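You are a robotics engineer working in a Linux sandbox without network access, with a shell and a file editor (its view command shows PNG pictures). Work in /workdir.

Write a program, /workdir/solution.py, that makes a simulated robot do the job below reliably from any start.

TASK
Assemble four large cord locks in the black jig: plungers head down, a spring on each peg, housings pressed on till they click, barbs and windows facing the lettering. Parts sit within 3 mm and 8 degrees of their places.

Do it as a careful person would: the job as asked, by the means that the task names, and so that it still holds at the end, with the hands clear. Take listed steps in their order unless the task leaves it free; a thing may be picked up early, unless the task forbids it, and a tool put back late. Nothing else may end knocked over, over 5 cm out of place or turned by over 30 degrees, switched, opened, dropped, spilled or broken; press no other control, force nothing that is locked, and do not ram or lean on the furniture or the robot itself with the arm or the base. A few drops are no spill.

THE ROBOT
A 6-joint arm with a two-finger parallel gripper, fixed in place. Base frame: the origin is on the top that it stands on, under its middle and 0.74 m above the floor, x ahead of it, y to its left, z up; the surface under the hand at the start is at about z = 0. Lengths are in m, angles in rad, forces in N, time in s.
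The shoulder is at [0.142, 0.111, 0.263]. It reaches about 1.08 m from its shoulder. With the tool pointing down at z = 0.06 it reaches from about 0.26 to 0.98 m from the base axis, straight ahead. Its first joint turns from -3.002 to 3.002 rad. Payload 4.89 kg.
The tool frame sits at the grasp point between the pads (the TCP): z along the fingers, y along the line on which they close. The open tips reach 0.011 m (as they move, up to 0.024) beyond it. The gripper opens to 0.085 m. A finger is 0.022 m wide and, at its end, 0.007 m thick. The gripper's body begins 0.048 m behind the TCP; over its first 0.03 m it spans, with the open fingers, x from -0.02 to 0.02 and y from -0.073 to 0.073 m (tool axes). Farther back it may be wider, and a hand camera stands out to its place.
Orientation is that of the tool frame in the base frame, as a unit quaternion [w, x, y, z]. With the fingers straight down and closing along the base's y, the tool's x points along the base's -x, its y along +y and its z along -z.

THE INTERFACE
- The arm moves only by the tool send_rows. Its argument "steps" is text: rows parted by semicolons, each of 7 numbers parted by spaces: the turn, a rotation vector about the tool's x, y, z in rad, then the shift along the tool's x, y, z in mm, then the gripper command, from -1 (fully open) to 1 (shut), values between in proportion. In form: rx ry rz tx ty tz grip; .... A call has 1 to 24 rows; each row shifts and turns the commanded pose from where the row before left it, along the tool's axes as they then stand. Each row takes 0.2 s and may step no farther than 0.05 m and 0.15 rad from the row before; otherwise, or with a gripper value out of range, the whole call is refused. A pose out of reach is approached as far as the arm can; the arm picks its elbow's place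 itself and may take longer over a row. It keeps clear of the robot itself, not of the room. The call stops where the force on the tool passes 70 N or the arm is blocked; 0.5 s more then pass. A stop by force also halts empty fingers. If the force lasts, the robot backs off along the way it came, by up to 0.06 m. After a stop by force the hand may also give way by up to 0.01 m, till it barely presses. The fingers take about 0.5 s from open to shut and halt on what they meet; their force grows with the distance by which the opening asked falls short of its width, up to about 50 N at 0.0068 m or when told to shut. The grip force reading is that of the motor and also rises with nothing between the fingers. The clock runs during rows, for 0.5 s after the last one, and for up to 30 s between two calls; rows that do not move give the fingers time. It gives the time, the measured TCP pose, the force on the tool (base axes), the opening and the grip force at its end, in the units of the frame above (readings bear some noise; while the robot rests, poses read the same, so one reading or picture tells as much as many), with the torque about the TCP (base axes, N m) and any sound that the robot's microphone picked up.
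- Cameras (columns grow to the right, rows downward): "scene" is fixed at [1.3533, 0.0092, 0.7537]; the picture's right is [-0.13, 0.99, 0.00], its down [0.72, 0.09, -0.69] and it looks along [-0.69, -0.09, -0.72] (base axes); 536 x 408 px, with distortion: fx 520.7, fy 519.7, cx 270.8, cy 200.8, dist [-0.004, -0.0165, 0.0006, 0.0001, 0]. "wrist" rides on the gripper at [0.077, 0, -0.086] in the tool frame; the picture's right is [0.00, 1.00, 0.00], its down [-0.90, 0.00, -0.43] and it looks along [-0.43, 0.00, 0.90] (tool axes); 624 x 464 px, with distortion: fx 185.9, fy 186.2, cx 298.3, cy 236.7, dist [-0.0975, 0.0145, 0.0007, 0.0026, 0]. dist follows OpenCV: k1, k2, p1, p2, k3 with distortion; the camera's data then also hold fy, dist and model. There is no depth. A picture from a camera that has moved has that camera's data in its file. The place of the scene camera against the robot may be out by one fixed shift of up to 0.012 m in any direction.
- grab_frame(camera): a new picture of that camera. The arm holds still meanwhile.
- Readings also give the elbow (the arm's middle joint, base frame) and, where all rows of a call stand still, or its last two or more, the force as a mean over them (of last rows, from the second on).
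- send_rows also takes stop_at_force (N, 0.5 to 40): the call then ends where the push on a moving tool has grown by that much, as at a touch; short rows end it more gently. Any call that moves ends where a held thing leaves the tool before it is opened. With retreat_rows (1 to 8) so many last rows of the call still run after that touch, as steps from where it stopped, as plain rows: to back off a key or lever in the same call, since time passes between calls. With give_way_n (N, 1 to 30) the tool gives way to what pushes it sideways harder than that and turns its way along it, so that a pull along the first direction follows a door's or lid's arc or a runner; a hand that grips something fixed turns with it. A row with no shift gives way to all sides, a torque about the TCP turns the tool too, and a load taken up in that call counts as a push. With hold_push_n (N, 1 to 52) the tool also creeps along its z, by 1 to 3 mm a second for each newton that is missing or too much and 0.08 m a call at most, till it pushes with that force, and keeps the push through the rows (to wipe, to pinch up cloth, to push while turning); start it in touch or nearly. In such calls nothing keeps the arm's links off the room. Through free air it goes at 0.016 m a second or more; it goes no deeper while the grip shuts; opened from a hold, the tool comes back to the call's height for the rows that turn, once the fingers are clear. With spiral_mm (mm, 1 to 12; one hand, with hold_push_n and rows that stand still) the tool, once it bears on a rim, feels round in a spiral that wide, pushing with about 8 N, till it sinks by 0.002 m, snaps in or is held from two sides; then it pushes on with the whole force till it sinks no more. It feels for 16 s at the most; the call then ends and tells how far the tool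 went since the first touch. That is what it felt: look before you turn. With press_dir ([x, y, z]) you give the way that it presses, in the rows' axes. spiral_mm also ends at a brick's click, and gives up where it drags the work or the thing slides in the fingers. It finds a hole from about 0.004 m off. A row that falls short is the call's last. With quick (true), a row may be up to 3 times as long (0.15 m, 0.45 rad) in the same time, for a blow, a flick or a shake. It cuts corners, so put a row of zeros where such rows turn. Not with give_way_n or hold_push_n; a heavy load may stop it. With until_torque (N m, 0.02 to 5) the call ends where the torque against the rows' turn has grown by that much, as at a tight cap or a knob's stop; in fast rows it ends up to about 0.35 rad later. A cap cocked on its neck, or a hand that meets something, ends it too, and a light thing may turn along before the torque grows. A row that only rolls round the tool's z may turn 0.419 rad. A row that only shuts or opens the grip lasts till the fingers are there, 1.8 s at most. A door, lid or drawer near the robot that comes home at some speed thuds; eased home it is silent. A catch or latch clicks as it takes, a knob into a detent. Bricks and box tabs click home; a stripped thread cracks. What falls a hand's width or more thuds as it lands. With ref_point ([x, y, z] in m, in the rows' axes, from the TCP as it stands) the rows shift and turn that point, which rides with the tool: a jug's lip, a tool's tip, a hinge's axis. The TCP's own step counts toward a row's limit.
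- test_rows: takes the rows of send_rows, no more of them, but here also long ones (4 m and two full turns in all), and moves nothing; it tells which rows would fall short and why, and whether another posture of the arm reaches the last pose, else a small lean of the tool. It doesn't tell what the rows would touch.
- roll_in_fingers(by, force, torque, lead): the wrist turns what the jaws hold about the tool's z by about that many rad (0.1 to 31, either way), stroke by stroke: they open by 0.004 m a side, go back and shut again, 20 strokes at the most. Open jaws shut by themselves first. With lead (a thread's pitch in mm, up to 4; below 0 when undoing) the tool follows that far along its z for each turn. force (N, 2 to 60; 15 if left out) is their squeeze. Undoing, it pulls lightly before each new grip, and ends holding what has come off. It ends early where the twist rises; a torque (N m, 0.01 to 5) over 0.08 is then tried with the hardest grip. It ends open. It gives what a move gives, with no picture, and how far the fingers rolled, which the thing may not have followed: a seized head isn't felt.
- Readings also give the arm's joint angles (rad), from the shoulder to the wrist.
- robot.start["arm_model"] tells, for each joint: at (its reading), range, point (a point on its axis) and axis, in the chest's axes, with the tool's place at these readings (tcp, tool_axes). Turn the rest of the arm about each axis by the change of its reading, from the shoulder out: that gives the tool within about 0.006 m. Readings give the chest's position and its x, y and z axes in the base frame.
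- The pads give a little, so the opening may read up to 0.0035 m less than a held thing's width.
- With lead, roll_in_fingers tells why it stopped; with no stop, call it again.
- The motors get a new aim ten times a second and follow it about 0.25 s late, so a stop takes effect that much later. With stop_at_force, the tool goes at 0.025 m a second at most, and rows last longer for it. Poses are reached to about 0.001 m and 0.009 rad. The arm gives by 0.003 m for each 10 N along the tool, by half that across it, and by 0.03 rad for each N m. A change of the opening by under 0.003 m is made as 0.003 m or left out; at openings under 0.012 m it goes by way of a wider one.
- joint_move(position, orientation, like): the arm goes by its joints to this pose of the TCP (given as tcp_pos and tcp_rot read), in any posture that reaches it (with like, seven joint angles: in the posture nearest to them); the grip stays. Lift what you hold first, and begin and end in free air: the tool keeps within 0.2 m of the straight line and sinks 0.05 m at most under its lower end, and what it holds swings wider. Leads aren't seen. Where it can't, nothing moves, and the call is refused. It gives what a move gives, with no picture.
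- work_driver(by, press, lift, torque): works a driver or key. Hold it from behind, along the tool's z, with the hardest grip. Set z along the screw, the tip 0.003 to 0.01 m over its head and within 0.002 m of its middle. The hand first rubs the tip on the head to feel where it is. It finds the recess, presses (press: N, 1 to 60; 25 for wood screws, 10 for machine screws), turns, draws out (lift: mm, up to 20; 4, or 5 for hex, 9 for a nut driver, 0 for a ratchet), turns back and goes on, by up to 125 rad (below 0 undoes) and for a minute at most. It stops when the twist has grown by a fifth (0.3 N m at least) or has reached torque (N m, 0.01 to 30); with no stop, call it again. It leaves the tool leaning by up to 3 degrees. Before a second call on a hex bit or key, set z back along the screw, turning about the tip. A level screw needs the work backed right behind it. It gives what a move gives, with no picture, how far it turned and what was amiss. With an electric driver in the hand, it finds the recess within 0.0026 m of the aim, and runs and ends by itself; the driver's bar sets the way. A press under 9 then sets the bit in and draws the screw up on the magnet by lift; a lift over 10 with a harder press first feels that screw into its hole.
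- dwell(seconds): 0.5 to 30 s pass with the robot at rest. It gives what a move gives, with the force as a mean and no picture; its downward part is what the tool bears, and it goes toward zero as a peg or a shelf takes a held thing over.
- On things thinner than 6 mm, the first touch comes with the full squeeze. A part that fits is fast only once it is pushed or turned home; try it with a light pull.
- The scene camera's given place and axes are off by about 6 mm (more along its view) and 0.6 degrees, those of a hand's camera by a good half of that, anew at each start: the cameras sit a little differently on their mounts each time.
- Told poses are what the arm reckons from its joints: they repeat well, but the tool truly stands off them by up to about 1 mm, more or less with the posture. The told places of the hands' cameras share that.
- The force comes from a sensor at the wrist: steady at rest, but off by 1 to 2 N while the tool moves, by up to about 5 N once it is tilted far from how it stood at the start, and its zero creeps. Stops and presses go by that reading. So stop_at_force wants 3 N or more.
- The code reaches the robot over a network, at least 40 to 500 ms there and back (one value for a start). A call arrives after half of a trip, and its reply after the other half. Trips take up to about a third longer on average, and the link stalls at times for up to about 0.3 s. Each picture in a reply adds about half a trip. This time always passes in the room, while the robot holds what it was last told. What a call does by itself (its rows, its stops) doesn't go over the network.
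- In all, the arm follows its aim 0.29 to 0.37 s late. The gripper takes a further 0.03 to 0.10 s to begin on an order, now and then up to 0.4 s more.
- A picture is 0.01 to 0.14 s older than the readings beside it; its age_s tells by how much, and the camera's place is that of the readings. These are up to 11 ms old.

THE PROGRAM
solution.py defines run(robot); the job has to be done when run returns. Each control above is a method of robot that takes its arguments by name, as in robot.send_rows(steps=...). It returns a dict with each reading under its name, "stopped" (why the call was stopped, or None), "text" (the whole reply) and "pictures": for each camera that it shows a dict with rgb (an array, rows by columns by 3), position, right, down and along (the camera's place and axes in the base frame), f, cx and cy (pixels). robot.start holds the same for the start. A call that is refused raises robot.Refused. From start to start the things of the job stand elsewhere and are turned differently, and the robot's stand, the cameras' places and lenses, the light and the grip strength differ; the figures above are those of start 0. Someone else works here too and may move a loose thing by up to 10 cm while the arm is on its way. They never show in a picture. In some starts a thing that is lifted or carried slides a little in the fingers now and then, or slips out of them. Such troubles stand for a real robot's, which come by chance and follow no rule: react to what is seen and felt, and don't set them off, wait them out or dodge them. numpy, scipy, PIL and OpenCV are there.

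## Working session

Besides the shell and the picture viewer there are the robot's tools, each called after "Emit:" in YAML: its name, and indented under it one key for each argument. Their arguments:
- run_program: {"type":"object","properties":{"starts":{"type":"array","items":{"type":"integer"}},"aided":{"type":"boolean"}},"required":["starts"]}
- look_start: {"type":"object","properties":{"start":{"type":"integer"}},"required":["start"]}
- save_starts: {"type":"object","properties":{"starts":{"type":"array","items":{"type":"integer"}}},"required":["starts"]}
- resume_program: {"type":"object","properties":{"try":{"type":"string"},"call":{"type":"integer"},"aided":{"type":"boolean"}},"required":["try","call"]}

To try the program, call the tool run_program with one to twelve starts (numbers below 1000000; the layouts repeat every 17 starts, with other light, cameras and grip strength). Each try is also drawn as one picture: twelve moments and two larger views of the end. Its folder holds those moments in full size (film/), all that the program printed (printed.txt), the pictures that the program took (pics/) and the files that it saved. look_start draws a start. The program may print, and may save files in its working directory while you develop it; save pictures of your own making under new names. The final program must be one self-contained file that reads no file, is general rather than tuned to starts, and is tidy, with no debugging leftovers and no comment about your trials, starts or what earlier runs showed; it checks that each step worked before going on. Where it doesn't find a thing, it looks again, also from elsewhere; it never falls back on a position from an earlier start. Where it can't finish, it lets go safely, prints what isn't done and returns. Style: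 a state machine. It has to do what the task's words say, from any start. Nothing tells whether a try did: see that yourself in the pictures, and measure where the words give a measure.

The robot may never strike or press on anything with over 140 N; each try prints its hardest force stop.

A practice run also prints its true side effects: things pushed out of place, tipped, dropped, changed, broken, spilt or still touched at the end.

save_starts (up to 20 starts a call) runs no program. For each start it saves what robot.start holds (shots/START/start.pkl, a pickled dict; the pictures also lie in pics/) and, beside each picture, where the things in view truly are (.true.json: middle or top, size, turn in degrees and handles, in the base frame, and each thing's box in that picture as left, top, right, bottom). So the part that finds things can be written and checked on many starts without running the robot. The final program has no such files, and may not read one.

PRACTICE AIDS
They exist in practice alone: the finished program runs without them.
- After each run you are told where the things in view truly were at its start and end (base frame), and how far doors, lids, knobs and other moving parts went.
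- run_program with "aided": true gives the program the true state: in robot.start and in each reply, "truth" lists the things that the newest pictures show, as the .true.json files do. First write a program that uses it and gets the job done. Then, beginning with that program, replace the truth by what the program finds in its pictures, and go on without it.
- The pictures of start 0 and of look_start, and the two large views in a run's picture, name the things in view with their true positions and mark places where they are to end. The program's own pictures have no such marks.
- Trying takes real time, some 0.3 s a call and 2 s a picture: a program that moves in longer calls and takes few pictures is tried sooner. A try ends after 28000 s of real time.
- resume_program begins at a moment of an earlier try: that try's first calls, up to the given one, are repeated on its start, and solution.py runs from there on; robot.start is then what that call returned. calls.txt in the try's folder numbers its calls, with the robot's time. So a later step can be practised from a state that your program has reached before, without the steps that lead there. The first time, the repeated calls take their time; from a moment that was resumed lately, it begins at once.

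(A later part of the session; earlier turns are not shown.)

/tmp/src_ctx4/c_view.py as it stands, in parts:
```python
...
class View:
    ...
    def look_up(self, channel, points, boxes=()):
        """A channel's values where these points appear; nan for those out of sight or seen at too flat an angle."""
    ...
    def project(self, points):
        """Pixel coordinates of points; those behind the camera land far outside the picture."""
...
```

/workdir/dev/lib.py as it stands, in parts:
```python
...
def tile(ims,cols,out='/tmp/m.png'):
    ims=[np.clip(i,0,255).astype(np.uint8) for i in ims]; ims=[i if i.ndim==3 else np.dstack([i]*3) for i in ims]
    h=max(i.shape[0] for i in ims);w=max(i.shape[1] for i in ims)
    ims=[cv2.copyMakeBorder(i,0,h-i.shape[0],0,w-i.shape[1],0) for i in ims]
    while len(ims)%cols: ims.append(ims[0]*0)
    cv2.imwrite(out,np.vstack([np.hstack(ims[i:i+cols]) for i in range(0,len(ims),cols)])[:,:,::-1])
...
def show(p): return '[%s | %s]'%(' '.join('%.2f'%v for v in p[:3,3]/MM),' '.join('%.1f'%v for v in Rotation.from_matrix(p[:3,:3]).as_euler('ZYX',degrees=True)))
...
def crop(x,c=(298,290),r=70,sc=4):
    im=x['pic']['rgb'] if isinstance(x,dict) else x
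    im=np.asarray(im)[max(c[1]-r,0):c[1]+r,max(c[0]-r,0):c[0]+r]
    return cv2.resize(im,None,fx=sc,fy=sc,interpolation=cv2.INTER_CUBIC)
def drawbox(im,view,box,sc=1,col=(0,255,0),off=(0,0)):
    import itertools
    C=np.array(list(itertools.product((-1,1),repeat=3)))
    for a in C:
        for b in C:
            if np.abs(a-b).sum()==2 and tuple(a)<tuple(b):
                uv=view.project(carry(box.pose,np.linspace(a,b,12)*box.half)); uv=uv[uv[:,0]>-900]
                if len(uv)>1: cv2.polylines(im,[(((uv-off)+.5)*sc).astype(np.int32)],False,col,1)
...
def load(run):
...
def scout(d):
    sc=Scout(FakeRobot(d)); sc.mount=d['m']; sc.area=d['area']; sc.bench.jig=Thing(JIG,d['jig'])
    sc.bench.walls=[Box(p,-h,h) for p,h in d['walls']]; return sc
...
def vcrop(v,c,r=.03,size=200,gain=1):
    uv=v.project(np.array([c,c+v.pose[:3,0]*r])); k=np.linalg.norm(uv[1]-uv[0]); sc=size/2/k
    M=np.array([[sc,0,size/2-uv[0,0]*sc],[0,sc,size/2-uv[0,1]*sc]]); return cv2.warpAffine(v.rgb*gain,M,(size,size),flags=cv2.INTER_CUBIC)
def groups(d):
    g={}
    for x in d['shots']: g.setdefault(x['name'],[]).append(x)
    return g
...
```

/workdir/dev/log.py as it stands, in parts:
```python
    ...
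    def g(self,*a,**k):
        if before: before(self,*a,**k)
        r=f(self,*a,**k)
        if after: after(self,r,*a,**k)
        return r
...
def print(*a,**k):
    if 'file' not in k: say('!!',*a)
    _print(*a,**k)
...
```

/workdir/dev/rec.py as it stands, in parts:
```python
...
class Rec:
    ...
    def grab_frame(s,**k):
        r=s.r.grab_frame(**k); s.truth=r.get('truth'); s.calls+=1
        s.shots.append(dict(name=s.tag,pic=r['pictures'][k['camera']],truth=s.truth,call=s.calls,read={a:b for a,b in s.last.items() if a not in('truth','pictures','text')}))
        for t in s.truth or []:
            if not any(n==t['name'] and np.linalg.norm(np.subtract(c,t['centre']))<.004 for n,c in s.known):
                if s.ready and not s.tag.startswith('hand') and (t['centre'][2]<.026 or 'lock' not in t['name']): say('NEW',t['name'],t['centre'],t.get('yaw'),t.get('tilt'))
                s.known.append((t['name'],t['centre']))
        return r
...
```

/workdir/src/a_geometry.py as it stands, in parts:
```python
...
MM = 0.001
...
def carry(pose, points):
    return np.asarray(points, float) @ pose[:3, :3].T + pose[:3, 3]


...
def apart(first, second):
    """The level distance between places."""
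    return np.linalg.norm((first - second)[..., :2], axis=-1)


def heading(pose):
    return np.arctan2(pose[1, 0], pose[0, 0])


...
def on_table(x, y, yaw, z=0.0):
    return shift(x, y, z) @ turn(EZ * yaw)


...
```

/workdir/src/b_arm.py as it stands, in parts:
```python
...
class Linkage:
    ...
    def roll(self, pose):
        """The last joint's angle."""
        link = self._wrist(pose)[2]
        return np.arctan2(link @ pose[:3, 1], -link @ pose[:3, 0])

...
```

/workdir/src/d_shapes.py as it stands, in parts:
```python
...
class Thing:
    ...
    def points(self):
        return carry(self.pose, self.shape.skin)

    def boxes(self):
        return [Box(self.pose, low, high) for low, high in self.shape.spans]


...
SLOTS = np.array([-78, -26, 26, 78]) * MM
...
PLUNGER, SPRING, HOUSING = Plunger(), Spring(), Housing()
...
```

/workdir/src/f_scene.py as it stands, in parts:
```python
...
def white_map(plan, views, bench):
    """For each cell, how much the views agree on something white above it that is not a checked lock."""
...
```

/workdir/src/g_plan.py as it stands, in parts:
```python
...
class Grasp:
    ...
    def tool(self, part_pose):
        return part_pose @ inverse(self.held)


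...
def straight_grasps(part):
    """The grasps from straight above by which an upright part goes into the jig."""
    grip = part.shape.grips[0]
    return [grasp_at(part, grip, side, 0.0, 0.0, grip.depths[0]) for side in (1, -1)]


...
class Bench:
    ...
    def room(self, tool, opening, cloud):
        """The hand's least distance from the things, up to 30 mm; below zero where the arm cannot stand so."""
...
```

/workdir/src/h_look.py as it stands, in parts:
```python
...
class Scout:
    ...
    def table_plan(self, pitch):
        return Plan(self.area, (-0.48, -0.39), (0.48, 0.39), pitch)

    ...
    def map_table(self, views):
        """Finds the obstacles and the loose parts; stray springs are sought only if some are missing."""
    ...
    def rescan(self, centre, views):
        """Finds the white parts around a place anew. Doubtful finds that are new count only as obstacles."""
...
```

```bash
cd /workdir; F='s/true \[[^]]*\]//; s/  */ /g'; grep -v "there True\|out of reach" runs/025_start59/log.txt | sed "$F" | cut -c1-230 | sed -n '3,75p' | grep -v "lifted\|== fit\|== recover\|== survey"
```

```text
 37 67 jig [702.8 -144.7 0.0 | -180.0 0.0 0.0] mount [-2.4 -0.1 1.9 | 0.0 -0.1 -0.1] [('s', 0.9), ('s', 0.9), ('s', 0.9), ('s', 0.9), ('h', 0.88), ('h', 0.77), ('p', 0.35), ('h', 0.81), ('h', 0.81), ('p', 0.71), ('p', 0.69), ('p',
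 43 105 insp plunger [715.6 -99.1 10.6 | 119.0 0.0 0.0] 0.69 lead 1.5 gr 0 y119 t0 d[-0.6 0.1 -0.2]
 43 105 pick w6.5 o18.5 tilt 0 camz 0.00 held [0.0 0.0 27.5 | 0.0 0.0 180.0] under 13.9
 55 129 carried w 6.5 [780.6 -144.4 45.0 | 179.8 0.1 -0.2] y180 t0 d[-0.6 0.4 0.4]
 67 146 seated plunger True [-0.1 0.0 -0.4 | -0.1 -0.1 0.9] 0.67 lead 1.8 y-180 t0 d[ 0.1 -0.3 0. ]
 69 149 NEW pin rack [1.375, -0.04, 0.012] -180.0 0
 73 157 insp plunger [975.9 -54.4 10.5 | 113.4 0.0 0.0] 0.76 lead 1.8 gr 0 y114 t0 d[ 0.1 -0.6 -0.1]
 73 157 == stand_up 1 plunger
 73 157 pick w31.6 o43.6 tilt 0 camz 0.00 held [-3.0 0.0 20.5 | 90.0 0.0 180.0] under 8.0
 83 180 STOP stopped in row 15: the held thing left the tool; the commanded pose is now the measured one [] w 0.0 None
 83 180 !! stand_up: stopped on the way
 91 190 NEW large lock plunger [0.925, -0.121, 0.012] 86.0 0
 106 213 [('s', 0.9, 630, -19), ('s', 0.9, 592, -18), ('s', 0.9, 554, -17), ('s', 0.9, 516, -16), ('h', 0.87, 564, -252), ('h', 0.78, 928, 5), ('p', 0.37, 506, -287), ('h', 0.8, 851, 19), ('h', 0.81, 639, -103), ('p', 0.72, 925, -
 117 247 insp plunger [924.9 -120.6 10.6 | 86.5 0.0 0.0] 0.74 lead 3.3 gr 0 y86 t0 d[ 0.1 -0.4 -0.2]
 117 247 pick w6.5 o18.5 tilt 0 camz 0.00 held [0.0 0.0 27.5 | 0.0 0.0 180.0] under 13.9
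 131 272 carried w 6.5 [728.6 -144.6 44.5 | 179.9 0.0 0.0] y180 t0 d[-0.6 0.6 -0.1]
 147 295 seated plunger True [0.0 0.1 -0.3 | -0.7 -0.0 0.2] 0.68 lead 2.5 y180 t0 d[ 0.2 -0.2 -0. ]
 154 312 insp plunger [502.0 -280.1 10.5 | 9.8 0.0 0.0] 0.74 lead 2.7 gr 0 y10 t0 d[ 0. 0.1 -0.1]
 154 312 pick w6.5 o18.5 tilt 0 camz 0.00 held [0.0 0.0 27.5 | 0.0 0.0 180.0] under 13.7
 166 338 carried w 6.5 [677.0 -144.4 45.0 | 180.0 -0.1 0.1] y180 t0 d[1. 0.4 0.4]
 168 342 feel left 4.5 under 33.1 xy [ 0.51 -0. ] F [-0.1 -0.1 0.8] 
 178 354 seated plunger False [-0.1 -0.3 0.6 | -0.2 7.5 0.3] 0.69 lead 3.0 y180 t8 d[-0.7 -0.6 0.1]
 178 354 !! check: the plunger does not sit as it should
 203 393 [('s', 0.9, 630, -19), ('s', 0.9, 592, -18), ('s', 0.9, 554, -17), ('s', 0.9, 516, -16), ('h', 0.87, 564, -252), ('h', 0.77, 928, 5), ('h', 0.8, 851, 19), ('h', 0.84, 639, -103), ('p', 0.56, 715, 50), ('p', 0.44, 302, 260
 209 414 insp plunger [715.5 50.1 10.6 | 156.6 0.0 0.0] 0.70 lead 1.3 gr 0 y157 t0 d[-0.5 -0.1 -0.2]
 209 414 pick w6.5 o18.5 tilt 0 camz 0.00 held [0.0 0.0 27.5 | 0.0 0.0 180.0] under 13.9
 224 441 carried w 6.5 [677.1 -145.4 51.7 | 179.9 -0.1 0.1] y180 t0 d[-0.1 0.4 0.7]
 230 450 feel left 4.9 under 32.3 xy [-2.74 -0.3 ] F [-1.4 -0.2 0. ] 
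 240 462 seated plunger True [0.2 0.1 -0.2 | 0.4 0.3 0.8] 0.57 lead 2.4 y-180 t0 d[-0.6 -0.2 -0.1]
 242 467 NEW white drawcord [0.243, -0.078, 0.003] None None
 254 491 insp NONE for plunger [302.2 260.4 10.8 | 115.8 -0.0 -0.2] 0.44
 282 536 NEW push rod [1.375, -0.04, 0.025] -180.0 0
 286 549 NEW blue bridge [1.39, 0.117, 0.025] -180.0 0
 290 562 [('s', 0.9, 515, -16), ('s', 0.9, 553, -17), ('s', 0.9, 591, -17), ('s', 0.9, 629, -18), ('h', 0.82, 639, -103), ('h', 0.82, 928, 5), ('h', 0.77, 851, 19), ('h', 0.84, 564, -252), ('p', 0.43, 266, -161), ('p', 0.35, 270, 
 305 602 insp NONE for plunger [699.0 -144.0 45.9 | -162.8 -39.2 156.8] 0.43
 323 657 insp NONE for plunger [265.5 -161.3 10.6 | 85.9 0.1 -0.3] 0.43
 337 691 insp NONE for plunger [270.3 -80.9 10.8 | 80.5 -0.0 0.9] 0.35
 378 757 [('s', 0.9, 630, -18), ('s', 0.9, 592, -18), ('s', 0.9, 554, -17), ('s', 0.9, 516, -16), ('h', 0.9, 564, -252), ('h', 0.8, 928, 5), ('h', 0.78, 851, 19), ('h', 0.84, 639, -103), ('p', 0.6, 411, -520), ('p', 0.52, 442, -51
 388 820 insp NONE for plunger [400.0 -515.6 13.9 | 64.1 -28.4 102.7] 0.69
 399 871 insp NONE for plunger [465.7 -518.0 12.5 | 40.0 -21.4 113.2] 0.52
 416 914 insp NONE for plunger [302.9 261.1 17.4 | -67.0 -56.4 3.2] 0.59
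 476 1024 [('s', 0.9, 515, -16), ('s', 0.9, 553, -17), ('s', 0.9, 591, -18), ('s', 0.9, 629, -18), ('h', 0.81, 928, 5), ('h', 0.78, 851, 19), ('h', 0.86, 564, -252), ('p', 0.44, 224, -155), ('p', 0.39, 267, -153), ('h', 0.85, 639,
 492 1117 insp NONE for plunger [267.8 -118.7 17.3 | -91.3 -29.8 167.2] 0.45
 501 1169 STOP stopped in row 13: the force on the tool passed its limit at 70 N (the readings are from after the stop); the commanded pose is now the measured one [] w 85.3 None
 501 1169 !! inspect: stopped on the way
 563 1280 [('s', 0.9, 515, -16), ('s', 0.9, 553, -17), ('s', 0.9, 591, -18), ('s', 0.9, 629, -19), ('h', 0.8, 928, 5), ('h', 0.87, 564, -252), ('h', 0.77, 851, 19), ('p', 0.43, 226, -163), ('p', 0.39, 267, -143), ('h', 0.85, 639, 
 577 1352 insp NONE for plunger [273.3 -65.6 17.5 | -76.4 -50.9 163.9] 0.47
 593 1407 insp NONE for plunger [266.9 -142.6 16.4 | -136.1 75.7 120.5] 0.39
 608 1473 insp NONE for plunger [233.0 -520.8 13.0 | -115.9 34.5 75.0] 0.48
 610 1482 STOP stopped in row 11: the force on the tool passed its limit at 80 N (the readings are from after the stop); the commanded pose is now the measured one [] w 85.6 None
 610 1482 !! inspect: stopped on the way
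 671 1590 [('s', 0.9, 515, -16), ('s', 0.9, 553, -17), ('s', 0.9, 591, -18), ('s', 0.9, 629, -18), ('h', 0.83, 928, 5), ('h', 0.78, 851, 19), ('h', 0.87, 564, -252), ('p', 0.43, 226, -163), ('p', 0.49, 264, -158), ('h', 0.85, 639,
 671 1590 insp NONE for plunger [1005.9 -462.5 2.6 | -83.0 0.1 90.0] 0.36
```

```bash
cd /workdir
cat > /tmp/t6.py <<'E'
exec(open('/workdir/dev/lib.py').read())
for run,slot,shape in (('025_start49',1,SPRING),('025_start53',3,PLUNGER)):
    d=load(run); g=groups(d); sc=scout(d); b=sc.bench
    k=[k for k in g if k.startswith('calibrate')][0]
    A=[x['view'] for x in g[k]]; V=A[:-7]
    sc.map_table(V)
    seat=on_table(*carry(b.jig.pose,(SLOTS[slot],0,0))[:2],heading(b.jig.pose),shape.seat_height)
    print(run,show(seat))
    P=Thing(shape,on_table(.5,0,0,shape.half[2]))
    for gr in straight_grasps(P):
      for tw in shape.seat_turns:
        t=gr.tool(seat@tw)
        print('roll %.2f'%b.linkage.roll(t),[(n,round(b.room(t,gr.width+.012,c)/MM,1)) for n,c in [('clutter',b.clutter)]+[(x.shape.name+'%.2f'%x.merit,x.points()) for x in b.blocks+b.loose if apart(x.place,seat[:3,3])<.07]])
    c=b.clutter[apart(b.clutter,seat[:3,3])<.1]; print(len(c),np.unique(c[:,2]), c[c[:,2]>.02][::40]/MM)
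    print([(p.shape.name,round(p.merit,2),show(p.pose)) for p in b.loose if p.merit<.6])
    del d,g,A,V
E
python /tmp/t6.py; sed -n '4,22p' runs/025_start49/log.txt | grep "insp\|==" | cut -c1-120
```

```text
025_start49 [678.04 -246.23 38.50 | 180.0 0.0 0.0]
roll 2.56 [('clutter', 30.0), ('jig0.00', np.float64(17.7)), ('plunger0.71', np.float64(21.2))]
roll -0.58 [('clutter', 30.0), ('jig0.00', np.float64(17.7)), ('plunger0.71', np.float64(21.2))]
roll 0.99 [('clutter', 30.0), ('jig0.00', np.float64(17.7)), ('plunger0.71', np.float64(23.6))]
roll -2.15 [('clutter', 30.0), ('jig0.00', np.float64(17.7)), ('plunger0.71', np.float64(23.6))]
roll -0.58 [('clutter', 30.0), ('jig0.00', np.float64(17.7)), ('plunger0.71', np.float64(21.2))]
roll 2.56 [('clutter', 30.0), ('jig0.00', np.float64(17.7)), ('plunger0.71', np.float64(21.2))]
roll -2.15 [('clutter', 30.0), ('jig0.00', np.float64(17.7)), ('plunger0.71', np.float64(23.6))]
roll 0.99 [('clutter', 30.0), ('jig0.00', np.float64(17.7)), ('plunger0.71', np.float64(23.6))]
0 [] []
[('plunger', np.float32(0.36), '[514.02 -254.28 10.81 | 178.5 -0.0 0.1]')]
025_start53 [623.62 -194.58 26.75 | 180.0 0.0 0.0]
roll 2.58 [('clutter', 30.0), ('housing0.80', np.float64(28.2)), ('plunger0.71', np.float64(18.8))]
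roll -0.56 [('clutter', 30.0), ('housing0.80', np.float64(28.2)), ('plunger0.71', np.float64(18.8))]
0 [] []
[('plunger', np.float32(0.45), '[790.20 -331.25 10.47 | 119.2 0.1 -0.0]'), ('plunger', np.float32(0.38), '[640.38 49.78 10.66 | 172.4 0.2 -0.2]'), ('plunger', np.float32(0.51), '[302.10 215.14 10.75 | 115.4 -0.0 0.0]'), ('plunger', np.float32(0.44), '[799.86 -335.78 10.72 | 132.8 -0.0 0.0]')]
  44  118 insp plunger [808.1 -300.1 10.7 | 19.7 0.0 0.0] 0.76 lead 2.4 gr 0 true [ 808 -299   12] y20 t0 d[-0.1  1.1 -0
  44  118 == fit 0 plunger
  76  189 insp plunger [895.0 -310.5 10.7 | -38.5 0.0 0.0] 0.73 lead 2.1 gr 0 true [ 895 -310   12] y-38 t0 d[ 0.   0.5 
  76  189 == fit 1 plunger
 108  261 insp plunger [700.7 -278.3 10.9 | 159.4 0.0 0.0] 0.67 lead 3.0 gr 0 true [ 701 -277   12] y160 t0 d[ 0.3  1.3 
 108  261 == stand_up 2 plunger
```

```bash
cd /workdir; grep "insp\|seated" runs/025_start53/log.txt | head -9 | cut -c1-100; cat > /tmp/t7.py <<'E'
exec(open('/workdir/dev/lib.py').read())
IM=[]
for run,nfit,centre,call in (('025_start49',2,(.7007,-.2783),108),('025_start53',0,(.611,-.24),None)):
    d=load(run); g=groups(d); sc=scout(d); b=sc.bench
    k=[k for k in g if k.startswith('calibrate')][0]
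    A=[x['view'] for x in g[k]]; V=A[:-7]
    sc.map_table(V)
    ks=[k for k in g if k.startswith('inspect') and apart(g[k][1]['view'].eye,np.r_[centre,0])<.04]; print(ks[:3])
    n=sum(1 for k in g if k.startswith('check') and int(k[5:])<int(ks[0][7:]))
    for l in b.locks[:n]: l.parts.append(Thing(PLUNGER,b.seat(l,PLUNGER)))
    W=[x['view'] for x in g[ks[0]]]
    for m in sorted({3,len(W)}):
        f=sc.rescan(np.r_[centre,.01],W[:m]); print(m,[(p.shape.name,round(p.merit,2),show(p.pose),p.passed_over) for p in f])
    for v in W[:3]:
        im=v.rgb.copy()
        for p in f: drawbox(im,v,p.boxes()[0])
        uv=v.project(np.array([[*centre,.02]]))[0].astype(int); IM.append(crop(im,np.maximum(uv,100),100,2))
    del d,g,A,V
tile(IM,3)
E
python /tmp/t7.py
```

```text
  47  132 insp plunger [610.1 -239.9 10.5 | 56.8 0.0 0.0] 0.68 lead 3.3 gr 0 true [ 611 -240   12] y
  71  181 seated plunger True [0.1 0.7 -0.2 | -0.5 0.0 1.1] 0.63 lead 2.5 true [ 780 -195   28] y180
  77  193 insp plunger [810.5 23.0 10.5 | 84.0 0.0 0.0] 0.74 lead 1.3 gr 0 true [811  23  12] y84 t0
 100  240 seated plunger True [0.2 0.6 -0.3 | -0.2 -0.4 1.8] 0.60 lead 2.1 true [ 728 -195   28] y18
 107  259 insp plunger [793.4 -330.2 10.5 | -42.5 0.0 0.0] 0.77 lead 2.6 gr 0 true [ 794 -330   12] 
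 131  310 seated plunger True [-0.6 0.7 -0.1 | -0.3 -0.2 1.0] 0.66 lead 2.5 true [ 677 -195   28] y-
 137  321 insp plunger [638.3 45.8 10.8 | 155.3 0.0 0.0] 0.70 lead 1.9 gr 0 true [639  46  12] y155 
 159  371 insp plunger [600.9 70.8 10.6 | 119.7 0.0 0.0] 0.71 lead 1.4 gr 0 true [602  71  12] y120 
 181  421 insp plunger [600.3 70.3 10.7 | 100.2 0.0 0.0] 0.73 lead 1.4 gr 0 true [601  71  12] y101 
['inspect102']
3 [('plunger', np.float32(0.59), '[700.51 -279.02 11.53 | -20.3 -0.5 174.4]', False)]
['inspect37']
3 [('plunger', np.float32(0.59), '[629.61 -192.23 43.26 | 140.8 24.9 118.6]', True), ('plunger', np.float32(0.72), '[610.21 -239.89 10.50 | 56.6 0.2 0.6]', np.False_)]
5 [('plunger', np.float32(0.68), '[610.13 -239.89 10.53 | 56.8 0.1 0.8]', False)]
```

```bash
cd /workdir; grep "^ *\(203\|290\|378\) .*\[(" runs/025_start59/log.txt | sed "s/('s', 0.9[^)]*), //g"; for r in runs/02[0345]_*; do awk '/== fit . plunger/{on=1;f=""} on&&/carried/{c=1} on&&c&&/feel left/{f=f" "$5} on&&/seated/{printf "%s%s; ", f, $5=="True"?"":" BAD"; on=0;c=0}' $r/log.txt; done; echo; cat > /tmp/t8.py <<'E'
exec(open('/workdir/dev/lib.py').read())
d=load('025_start59'); g=groups(d); sc=scout(d); b=sc.bench
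print([k for k in g if k.startswith('survey')][:4])
IM=[]
for k,n,c in (([k for k in g if k.startswith('survey')][1],2,(.677,-.145,.028)),([k for k in g if k.startswith('survey')][2],3,(.697,-.199,.003))):
    V=[x['view'] for x in g[k]]
    for l in b.locks: l.parts=[]
    for l in b.locks[:n]: l.parts.append(Thing(PLUNGER,b.seat(l,PLUNGER)))
    sc.map_table(V); print([(p.shape.name,round(p.merit,2),show(p.pose)) for p in b.loose if apart(p.place,np.array(c))<.07])
    pl=sc.table_plan(3*MM); w=white_map(pl,V,b); print('white',w[apart(pl.points,np.array(c))<.012].max())
    W=sorted([v for v in V if np.isfinite(v.look_up('speck',np.array([c]))[0])],key=lambda v:np.linalg.norm(v.eye-c))[:6]
    IM+=[vcrop(v,np.array(c),.05,200) for v in W]+[W[0].rgb[:200,:200]*0]*(6-len(W))
    print([(round(float(v.look_up('speck',np.array([c]),b.boxes())[0]),2)) for v in W])
tile(IM,6)
E
python /tmp/t8.py
```

```text
 203  393 [('h', 0.87, 564, -252), ('h', 0.77, 928, 5), ('h', 0.8, 851, 19), ('h', 0.84, 639, -103), ('p', 0.56, 715, 50), ('p', 0.44, 302, 260)]
 290  562 [('h', 0.82, 639, -103), ('h', 0.82, 928, 5), ('h', 0.77, 851, 19), ('h', 0.84, 564, -252), ('p', 0.43, 266, -161), ('p', 0.35, 270, -81), ('p', 0.43, 699, -144)]
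 378  757 [('h', 0.9, 564, -252), ('h', 0.8, 928, 5), ('h', 0.78, 851, 19), ('h', 0.84, 639, -103), ('p', 0.6, 411, -520), ('p', 0.52, 442, -519), ('p', 0.52, 466, -518), ('p', 0.49, 481, -519), ('p', 0.69, 400, -516), ('p', 0.39, 328, 260), ('p', 0.59, 303, 261)]
 5.1 5.0 6.0 BAD;  4.5 4.2 6.1 BAD;  2.2 BAD;  1.8 BAD; ; ; ;  4.8;  5.3;  4.8;  5.1;  5.4; ; ; ; ; ; ;  5.7; ; ; ; ; ; ;  4.8; ; ; ; ;  6.4; ; ; ; ; ; ; ; ; ; ;  3.8; ; ; ; ; ; ; ; ; ; ; ; ; ; ;  5.1;  5.4; ; ; ;  4.5 BAD;  4.9; 
['survey88', 'survey180', 'survey254', 'survey337']
[('housing', np.float32(0.84), '[639.28 -102.88 6.33 | 90.7 -0.1 89.7]')]
white 0.1774358121254682
[0.0, 0.0, 0.0, 0.7, 1.0, 1.0]
[('plunger', np.float32(0.43), '[699.02 -144.01 45.85 | -162.8 -39.2 156.8]')]
white 0.0
[0.0, 0.0, 0.0, 0.0, 0.0, 1.0]
```

View /tmp/m.png

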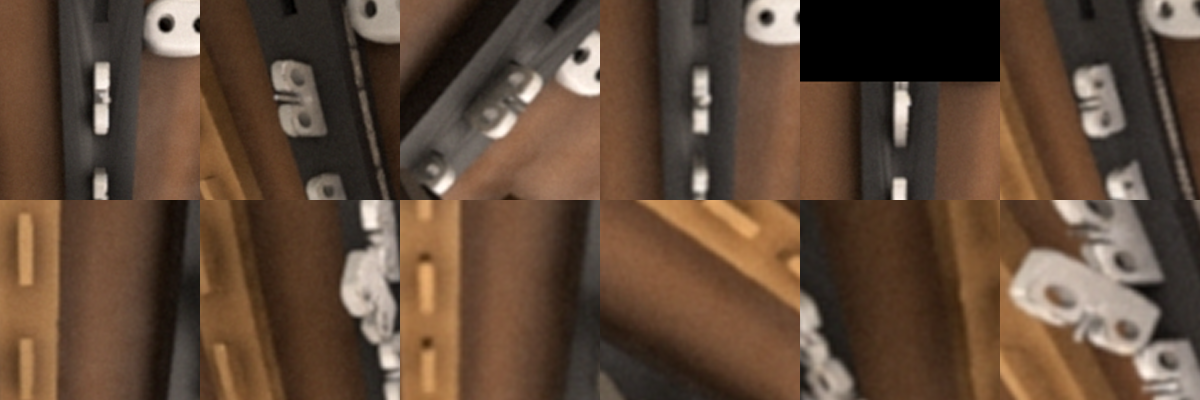

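```bash
cd /workdir; grep -n -B3 "force on the tool passed" runs/025_start59/log.txt | cut -c1-150 | grep -v "^--" | sed "s/('s', 0.9[^)]*), //g"; grep -n "force on the tool passed" -B2 runs/025_start59/log.txt | grep "\[(" | sed "s/('[sh]', 0.[789][^)]*), //g"; ls runs/025_start59 runs/025_start59/film
```

```text
65- 476 1024 [('h', 0.81, 928, 5), ('h', 0.78, 851, 19), ('h',
66- 492 1117 insp NONE for plunger [267.8 -118.7 17.3 | -91.3 -29.8 167.2] 0.45
67- 493 1139    STOP None ["out of reach, approached as far as the arm can: row 23 (row 23: the arm would meet the robot's body; short by 0.003 m and 
68: 501 1169    STOP stopped in row 13: the force on the tool passed its limit at 70 N (the readings are from after the stop); the commanded pose is n
73- 577 1352 insp NONE for plunger [273.3 -65.6 17.5 | -76.4 -50.9 163.9] 0.47
74- 593 1407 insp NONE for plunger [266.9 -142.6 16.4 | -136.1 75.7 120.5] 0.39
75- 608 1473 insp NONE for plunger [233.0 -520.8 13.0 | -115.9 34.5 75.0] 0.48
76: 610 1482    STOP stopped in row 11: the force on the tool passed its limit at 80 N (the readings are from after the stop); the commanded pose is n
79- 612 1484 == survey 3 plunger
80- 671 1590 [('h', 0.83, 928, 5), ('h', 0.78, 851, 19), ('h',
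81- 671 1590 insp NONE for plunger [1005.9 -462.5 2.6 | -83.0 0.1 90.0] 0.36
82: 672 1626    STOP stopped in row 24: the force on the tool passed its limit at 70 N (the readings are from after the stop); the commanded pose is n
89- 763 1865 insp NONE for plunger [273.4 -63.2 16.4 | -74.6 -45.6 165.7] 0.41
90- 763 1865 insp NONE for plunger [1005.9 -462.4 2.6 | -85.7 0.1 90.0] 0.37
91- 775 1912 insp NONE for plunger [228.2 -521.4 12.7 | -138.1 26.9 63.4] 0.50
92: 777 1922    STOP stopped in row 13: the force on the tool passed its limit at 74 N (the readings are from after the stop); the commanded pose is n
97- 852 2098 insp NONE for plunger [271.0 -83.5 10.5 | 84.0 -4.3 11.8] 0.48
98- 866 2154 insp NONE for plunger [246.4 -535.4 10.8 | 179.1 -0.1 0.0] 0.38
99- 885 2225 insp NONE for plunger [265.7 -159.4 15.0 | 74.7 -44.9 36.7] 0.45
100: 887 2243    STOP stopped in row 3: the force on the tool passed its limit at 89 N (the readings are from after the stop); the commanded pose is n
80- 671 1590 [('p', 0.43, 226, -163), ('p', 0.49, 264, -158), ('p', 0.5, 227, -521), ('p', 0.36, 243, -528), ('p', 0.45, 267, -115), ('p', 0.36, 1006, -463), ('p', 0.48, 271, -85), ('p', 0.47, 273, -66)]
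runs/025_start59:
calls.txt
data.pkl
film
film.png
log.txt
pics
printed.txt
solution.py

runs/025_start59/film:
00_0s.png
01_50s.png
02_157s.png
03_255s.png
04_407s.png
05_653s.png
06_1060s.png
07_1315s.png
08_1626s.png
09_2014s.png
10_2647s.png
11_3125s.png
```

View /workdir/runs/025_start59/film.png

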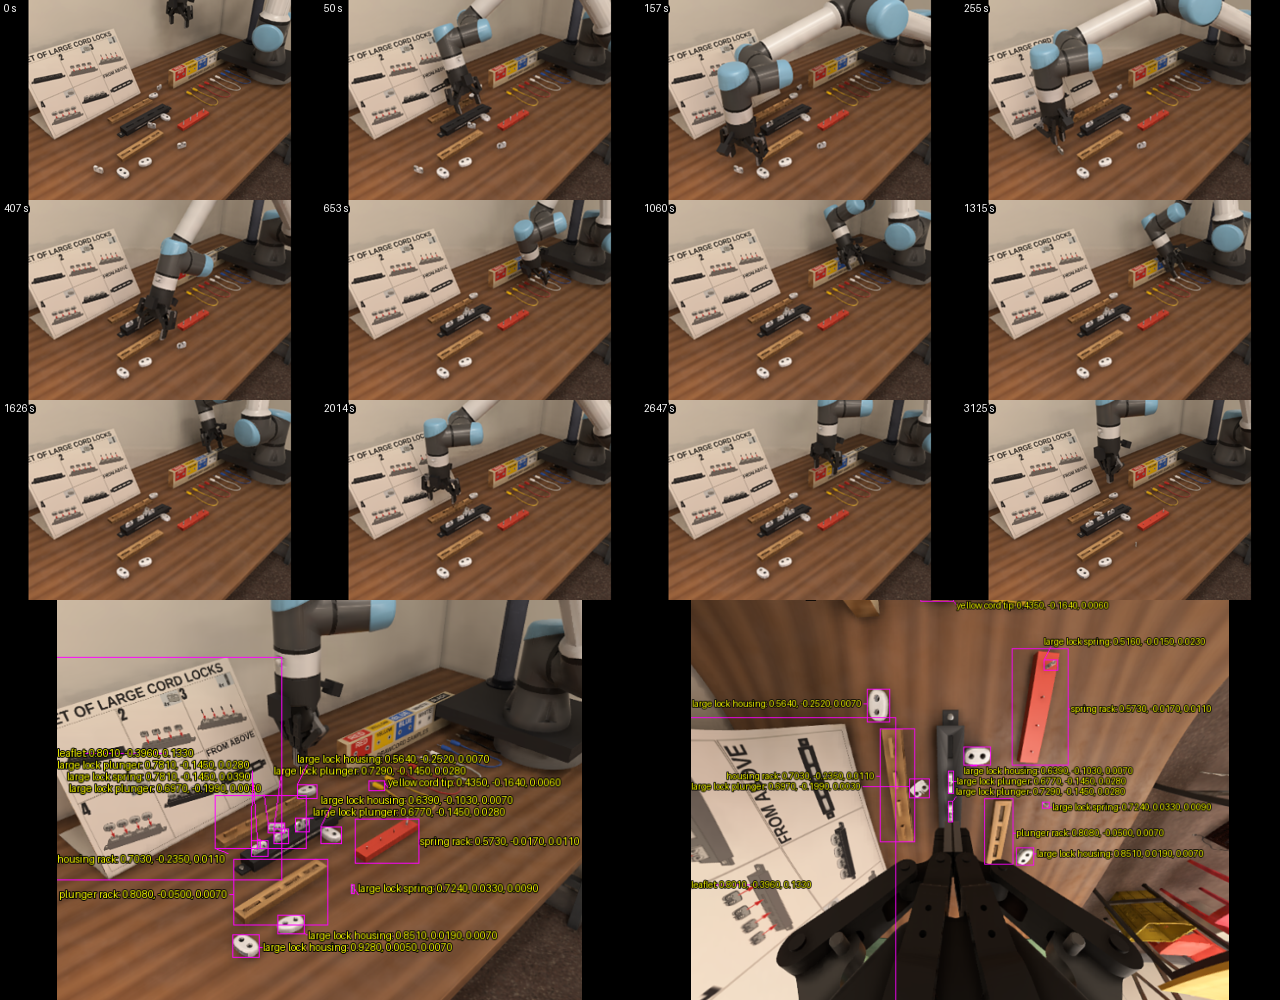

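```bash
cd /workdir; cat > solution.py <<'E'
import numpy as np
def run(robot):
    s=robot.start; print(s['tcp_pos'],s['tcp_rot'],s['contact_force'],s['moment'],s['elbow'] if 'elbow' in s else ''); print(s['text'][:400])
    robot.grab_frame(camera='wrist'); robot.grab_frame(camera='scene')
E
sed -n '500,501p;672p' runs/025_start59/calls.txt
```

```text
500 1166.3 s send_rows
501 1169.4 s send_rows
672 1625.5 s send_rows
```

Emit:
resume_program:
  try: "025_start59"
  call: 501

```text
start 59: the program ran to its end; ended at 1170 s after 2 calls; force stops 1, the hardest at 70 N; side effects: none; picture: runs/026_start59/film.png
truly, at the start (base frame, m): large lock plunger middle [0.715, 0.05, 0.012], turned 157.0 degrees; large lock plunger middle [0.976, -0.055, 0.012], turned 114.0 degrees; large lock spring middle [0.591, -0.017, 0.023], turned 178.0 degrees; large lock plunger middle [0.502, -0.28, 0.012], turned 10.0 degrees; large lock plunger middle [0.715, -0.099, 0.012], turned 119.0 degrees; large lock housing middle [0.928, 0.005, 0.007], turned -84.0 degrees; large lock housing middle [0.639, -0.103, 0.007], turned 91.0 degrees; large lock housing middle [0.564, -0.252, 0.007], turned 171.0 degrees; large lock housing middle [0.851, 0.019, 0.007], turned 164.0 degrees; red cord tip middle [0.308, -0.164, 0.006], turned -180.0 degrees; white cord tip middle [0.263, -0.164, 0.006], turned 180.0 degrees; red cord tip middle [0.349, -0.164, 0.006], turned 180.0 degrees; white cord tip middle [0.222, -0.164, 0.006], turned -180.0 degrees; yellow cord tip middle [0.394, -0.164, 0.006], turned -180.0 degrees; blue cord tip middle [0.176, -0.164, 0.006], turned 180.0 degrees; yellow cord tip middle [0.435, -0.164, 0.006], turned 180.0 degrees
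truly, at the end (base frame, m): large lock plunger middle [0.7, -0.147, 0.044], turned -179.0 degrees; large lock plunger middle [0.729, -0.145, 0.028], turned -180.0 degrees; large lock spring middle [0.591, -0.017, 0.023], turned 178.0 degrees; large lock plunger middle [0.676, -0.145, 0.028], turned -180.0 degrees; large lock plunger middle [0.781, -0.145, 0.028], turned -180.0 degrees; large lock housing middle [0.928, 0.005, 0.007], turned -84.0 degrees; large lock housing middle [0.639, -0.103, 0.007], turned 91.0 degrees; large lock housing middle [0.564, -0.252, 0.007], turned 171.0 degrees; large lock housing middle [0.851, 0.019, 0.007], turned 164.0 degrees; blue cord tip middle [0.176, -0.164, 0.006], turned 180.0 degrees; white cord tip middle [0.222, -0.164, 0.006], turned -180.0 degrees; white cord tip middle [0.263, -0.164, 0.006], turned 180.0 degrees; red cord tip middle [0.308, -0.164, 0.006], turned -180.0 degrees; red cord tip middle [0.349, -0.164, 0.006], turned 180.0 degrees; white drawcord middle [0.243, -0.078, 0.003]; yellow cord tip middle [0.394, -0.164, 0.006], turned -180.0 degrees
[0.1631, -0.2923, 0.0992] [-0.099, 0.881, 0.419, 0.198] [-0.8, -0.1, 2.4] [0.16, -0.13, -0.09] [0.055, -0.046, 0.6859]
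t: 1169.4
tcp_pos: [0.1631, -0.2923, 0.0992]
tcp_rot: [-0.099, 0.881, 0.419, 0.198]
contact_force: [-0.8, -0.1, 2.4]
moment: [0.16, -0.13, -0.09]
gripper_width: 0.0853
grasp_force: 0.1
joint angles: [-1.831, 0.106, 0.0, 2.454, 2.147, 1.401, 0.387]
elbow: [0.055, -0.046, 0.6859]
joints allow a turn about the tool's z of: [2.618, -3.316]
chest position: [0.0001, 0.0002, 0.2629]
chest axes: [[1.0, 0.
```

Emit:
resume_program:
  try: "025_start59"
  call: 672

```text
start 59: the program ran to its end; ended at 1626 s after 2 calls; force stops 3, the hardest at 80 N; side effects: none; picture: runs/027_start59/film.png
truly, at the start (base frame, m): large lock plunger middle [0.715, 0.05, 0.012], turned 157.0 degrees; large lock plunger middle [0.976, -0.055, 0.012], turned 114.0 degrees; large lock spring middle [0.591, -0.017, 0.023], turned 178.0 degrees; large lock plunger middle [0.502, -0.28, 0.012], turned 10.0 degrees; large lock plunger middle [0.715, -0.099, 0.012], turned 119.0 degrees; large lock housing middle [0.928, 0.005, 0.007], turned -84.0 degrees; large lock housing middle [0.639, -0.103, 0.007], turned 91.0 degrees; large lock housing middle [0.564, -0.252, 0.007], turned 171.0 degrees; large lock housing middle [0.851, 0.019, 0.007], turned 164.0 degrees; red cord tip middle [0.308, -0.164, 0.006], turned -180.0 degrees; white cord tip middle [0.263, -0.164, 0.006], turned 180.0 degrees; red cord tip middle [0.349, -0.164, 0.006], turned 180.0 degrees; white cord tip middle [0.222, -0.164, 0.006], turned -180.0 degrees; yellow cord tip middle [0.394, -0.164, 0.006], turned -180.0 degrees; blue cord tip middle [0.176, -0.164, 0.006], turned 180.0 degrees; yellow cord tip middle [0.435, -0.164, 0.006], turned 180.0 degrees
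truly, at the end (base frame, m): large lock plunger middle [0.7, -0.147, 0.044], turned -179.0 degrees; large lock plunger middle [0.729, -0.145, 0.028], turned -180.0 degrees; large lock spring middle [0.591, -0.017, 0.023], turned 178.0 degrees; large lock plunger middle [0.676, -0.145, 0.028], turned -180.0 degrees; large lock plunger middle [0.781, -0.145, 0.028], turned -180.0 degrees; large lock spring middle [0.515, -0.015, 0.023], turned 178.0 degrees; large lock housing middle [0.928, 0.005, 0.007], turned -84.0 degrees; large lock housing middle [0.639, -0.103, 0.007], turned 91.0 degrees; large lock housing middle [0.564, -0.252, 0.007], turned 171.0 degrees; large lock housing middle [0.851, 0.019, 0.007], turned 164.0 degrees; blue cord tip middle [0.176, -0.164, 0.006], turned 180.0 degrees; white cord tip middle [0.222, -0.164, 0.006], turned -180.0 degrees; white cord tip middle [0.263, -0.164, 0.006], turned 180.0 degrees; red cord tip middle [0.308, -0.164, 0.006], turned -180.0 degrees; white drawcord middle [0.243, -0.078, 0.003]; red cord tip middle [0.349, -0.164, 0.006], turned 180.0 degrees
[0.1265, -0.2533, 0.0997] [-0.155, 0.696, 0.683, 0.157] [-1.8, -0.8, 0.0] [0.13, -0.24, -0.09] [0.061, -0.031, 0.6869]
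t: 1625.5
tcp_pos: [0.1265, -0.2533, 0.0997]
tcp_rot: [-0.155, 0.696, 0.683, 0.157]
contact_force: [-1.8, -0.8, 0.0]
mean force: [-1.57, -2.44, 20.28]
moment: [0.13, -0.24, -0.09]
gripper_width: 0.0853
grasp_force: 0.1
joint angles: [-1.77, 0.07, 0.0, 2.484, 2.115, 1.648, -0.162]
elbow: [0.061, -0.031, 0.6869]
joints allow a turn about the tool's z of: [3.142, -2.793]
chest position: [0.0001, 0.00
```

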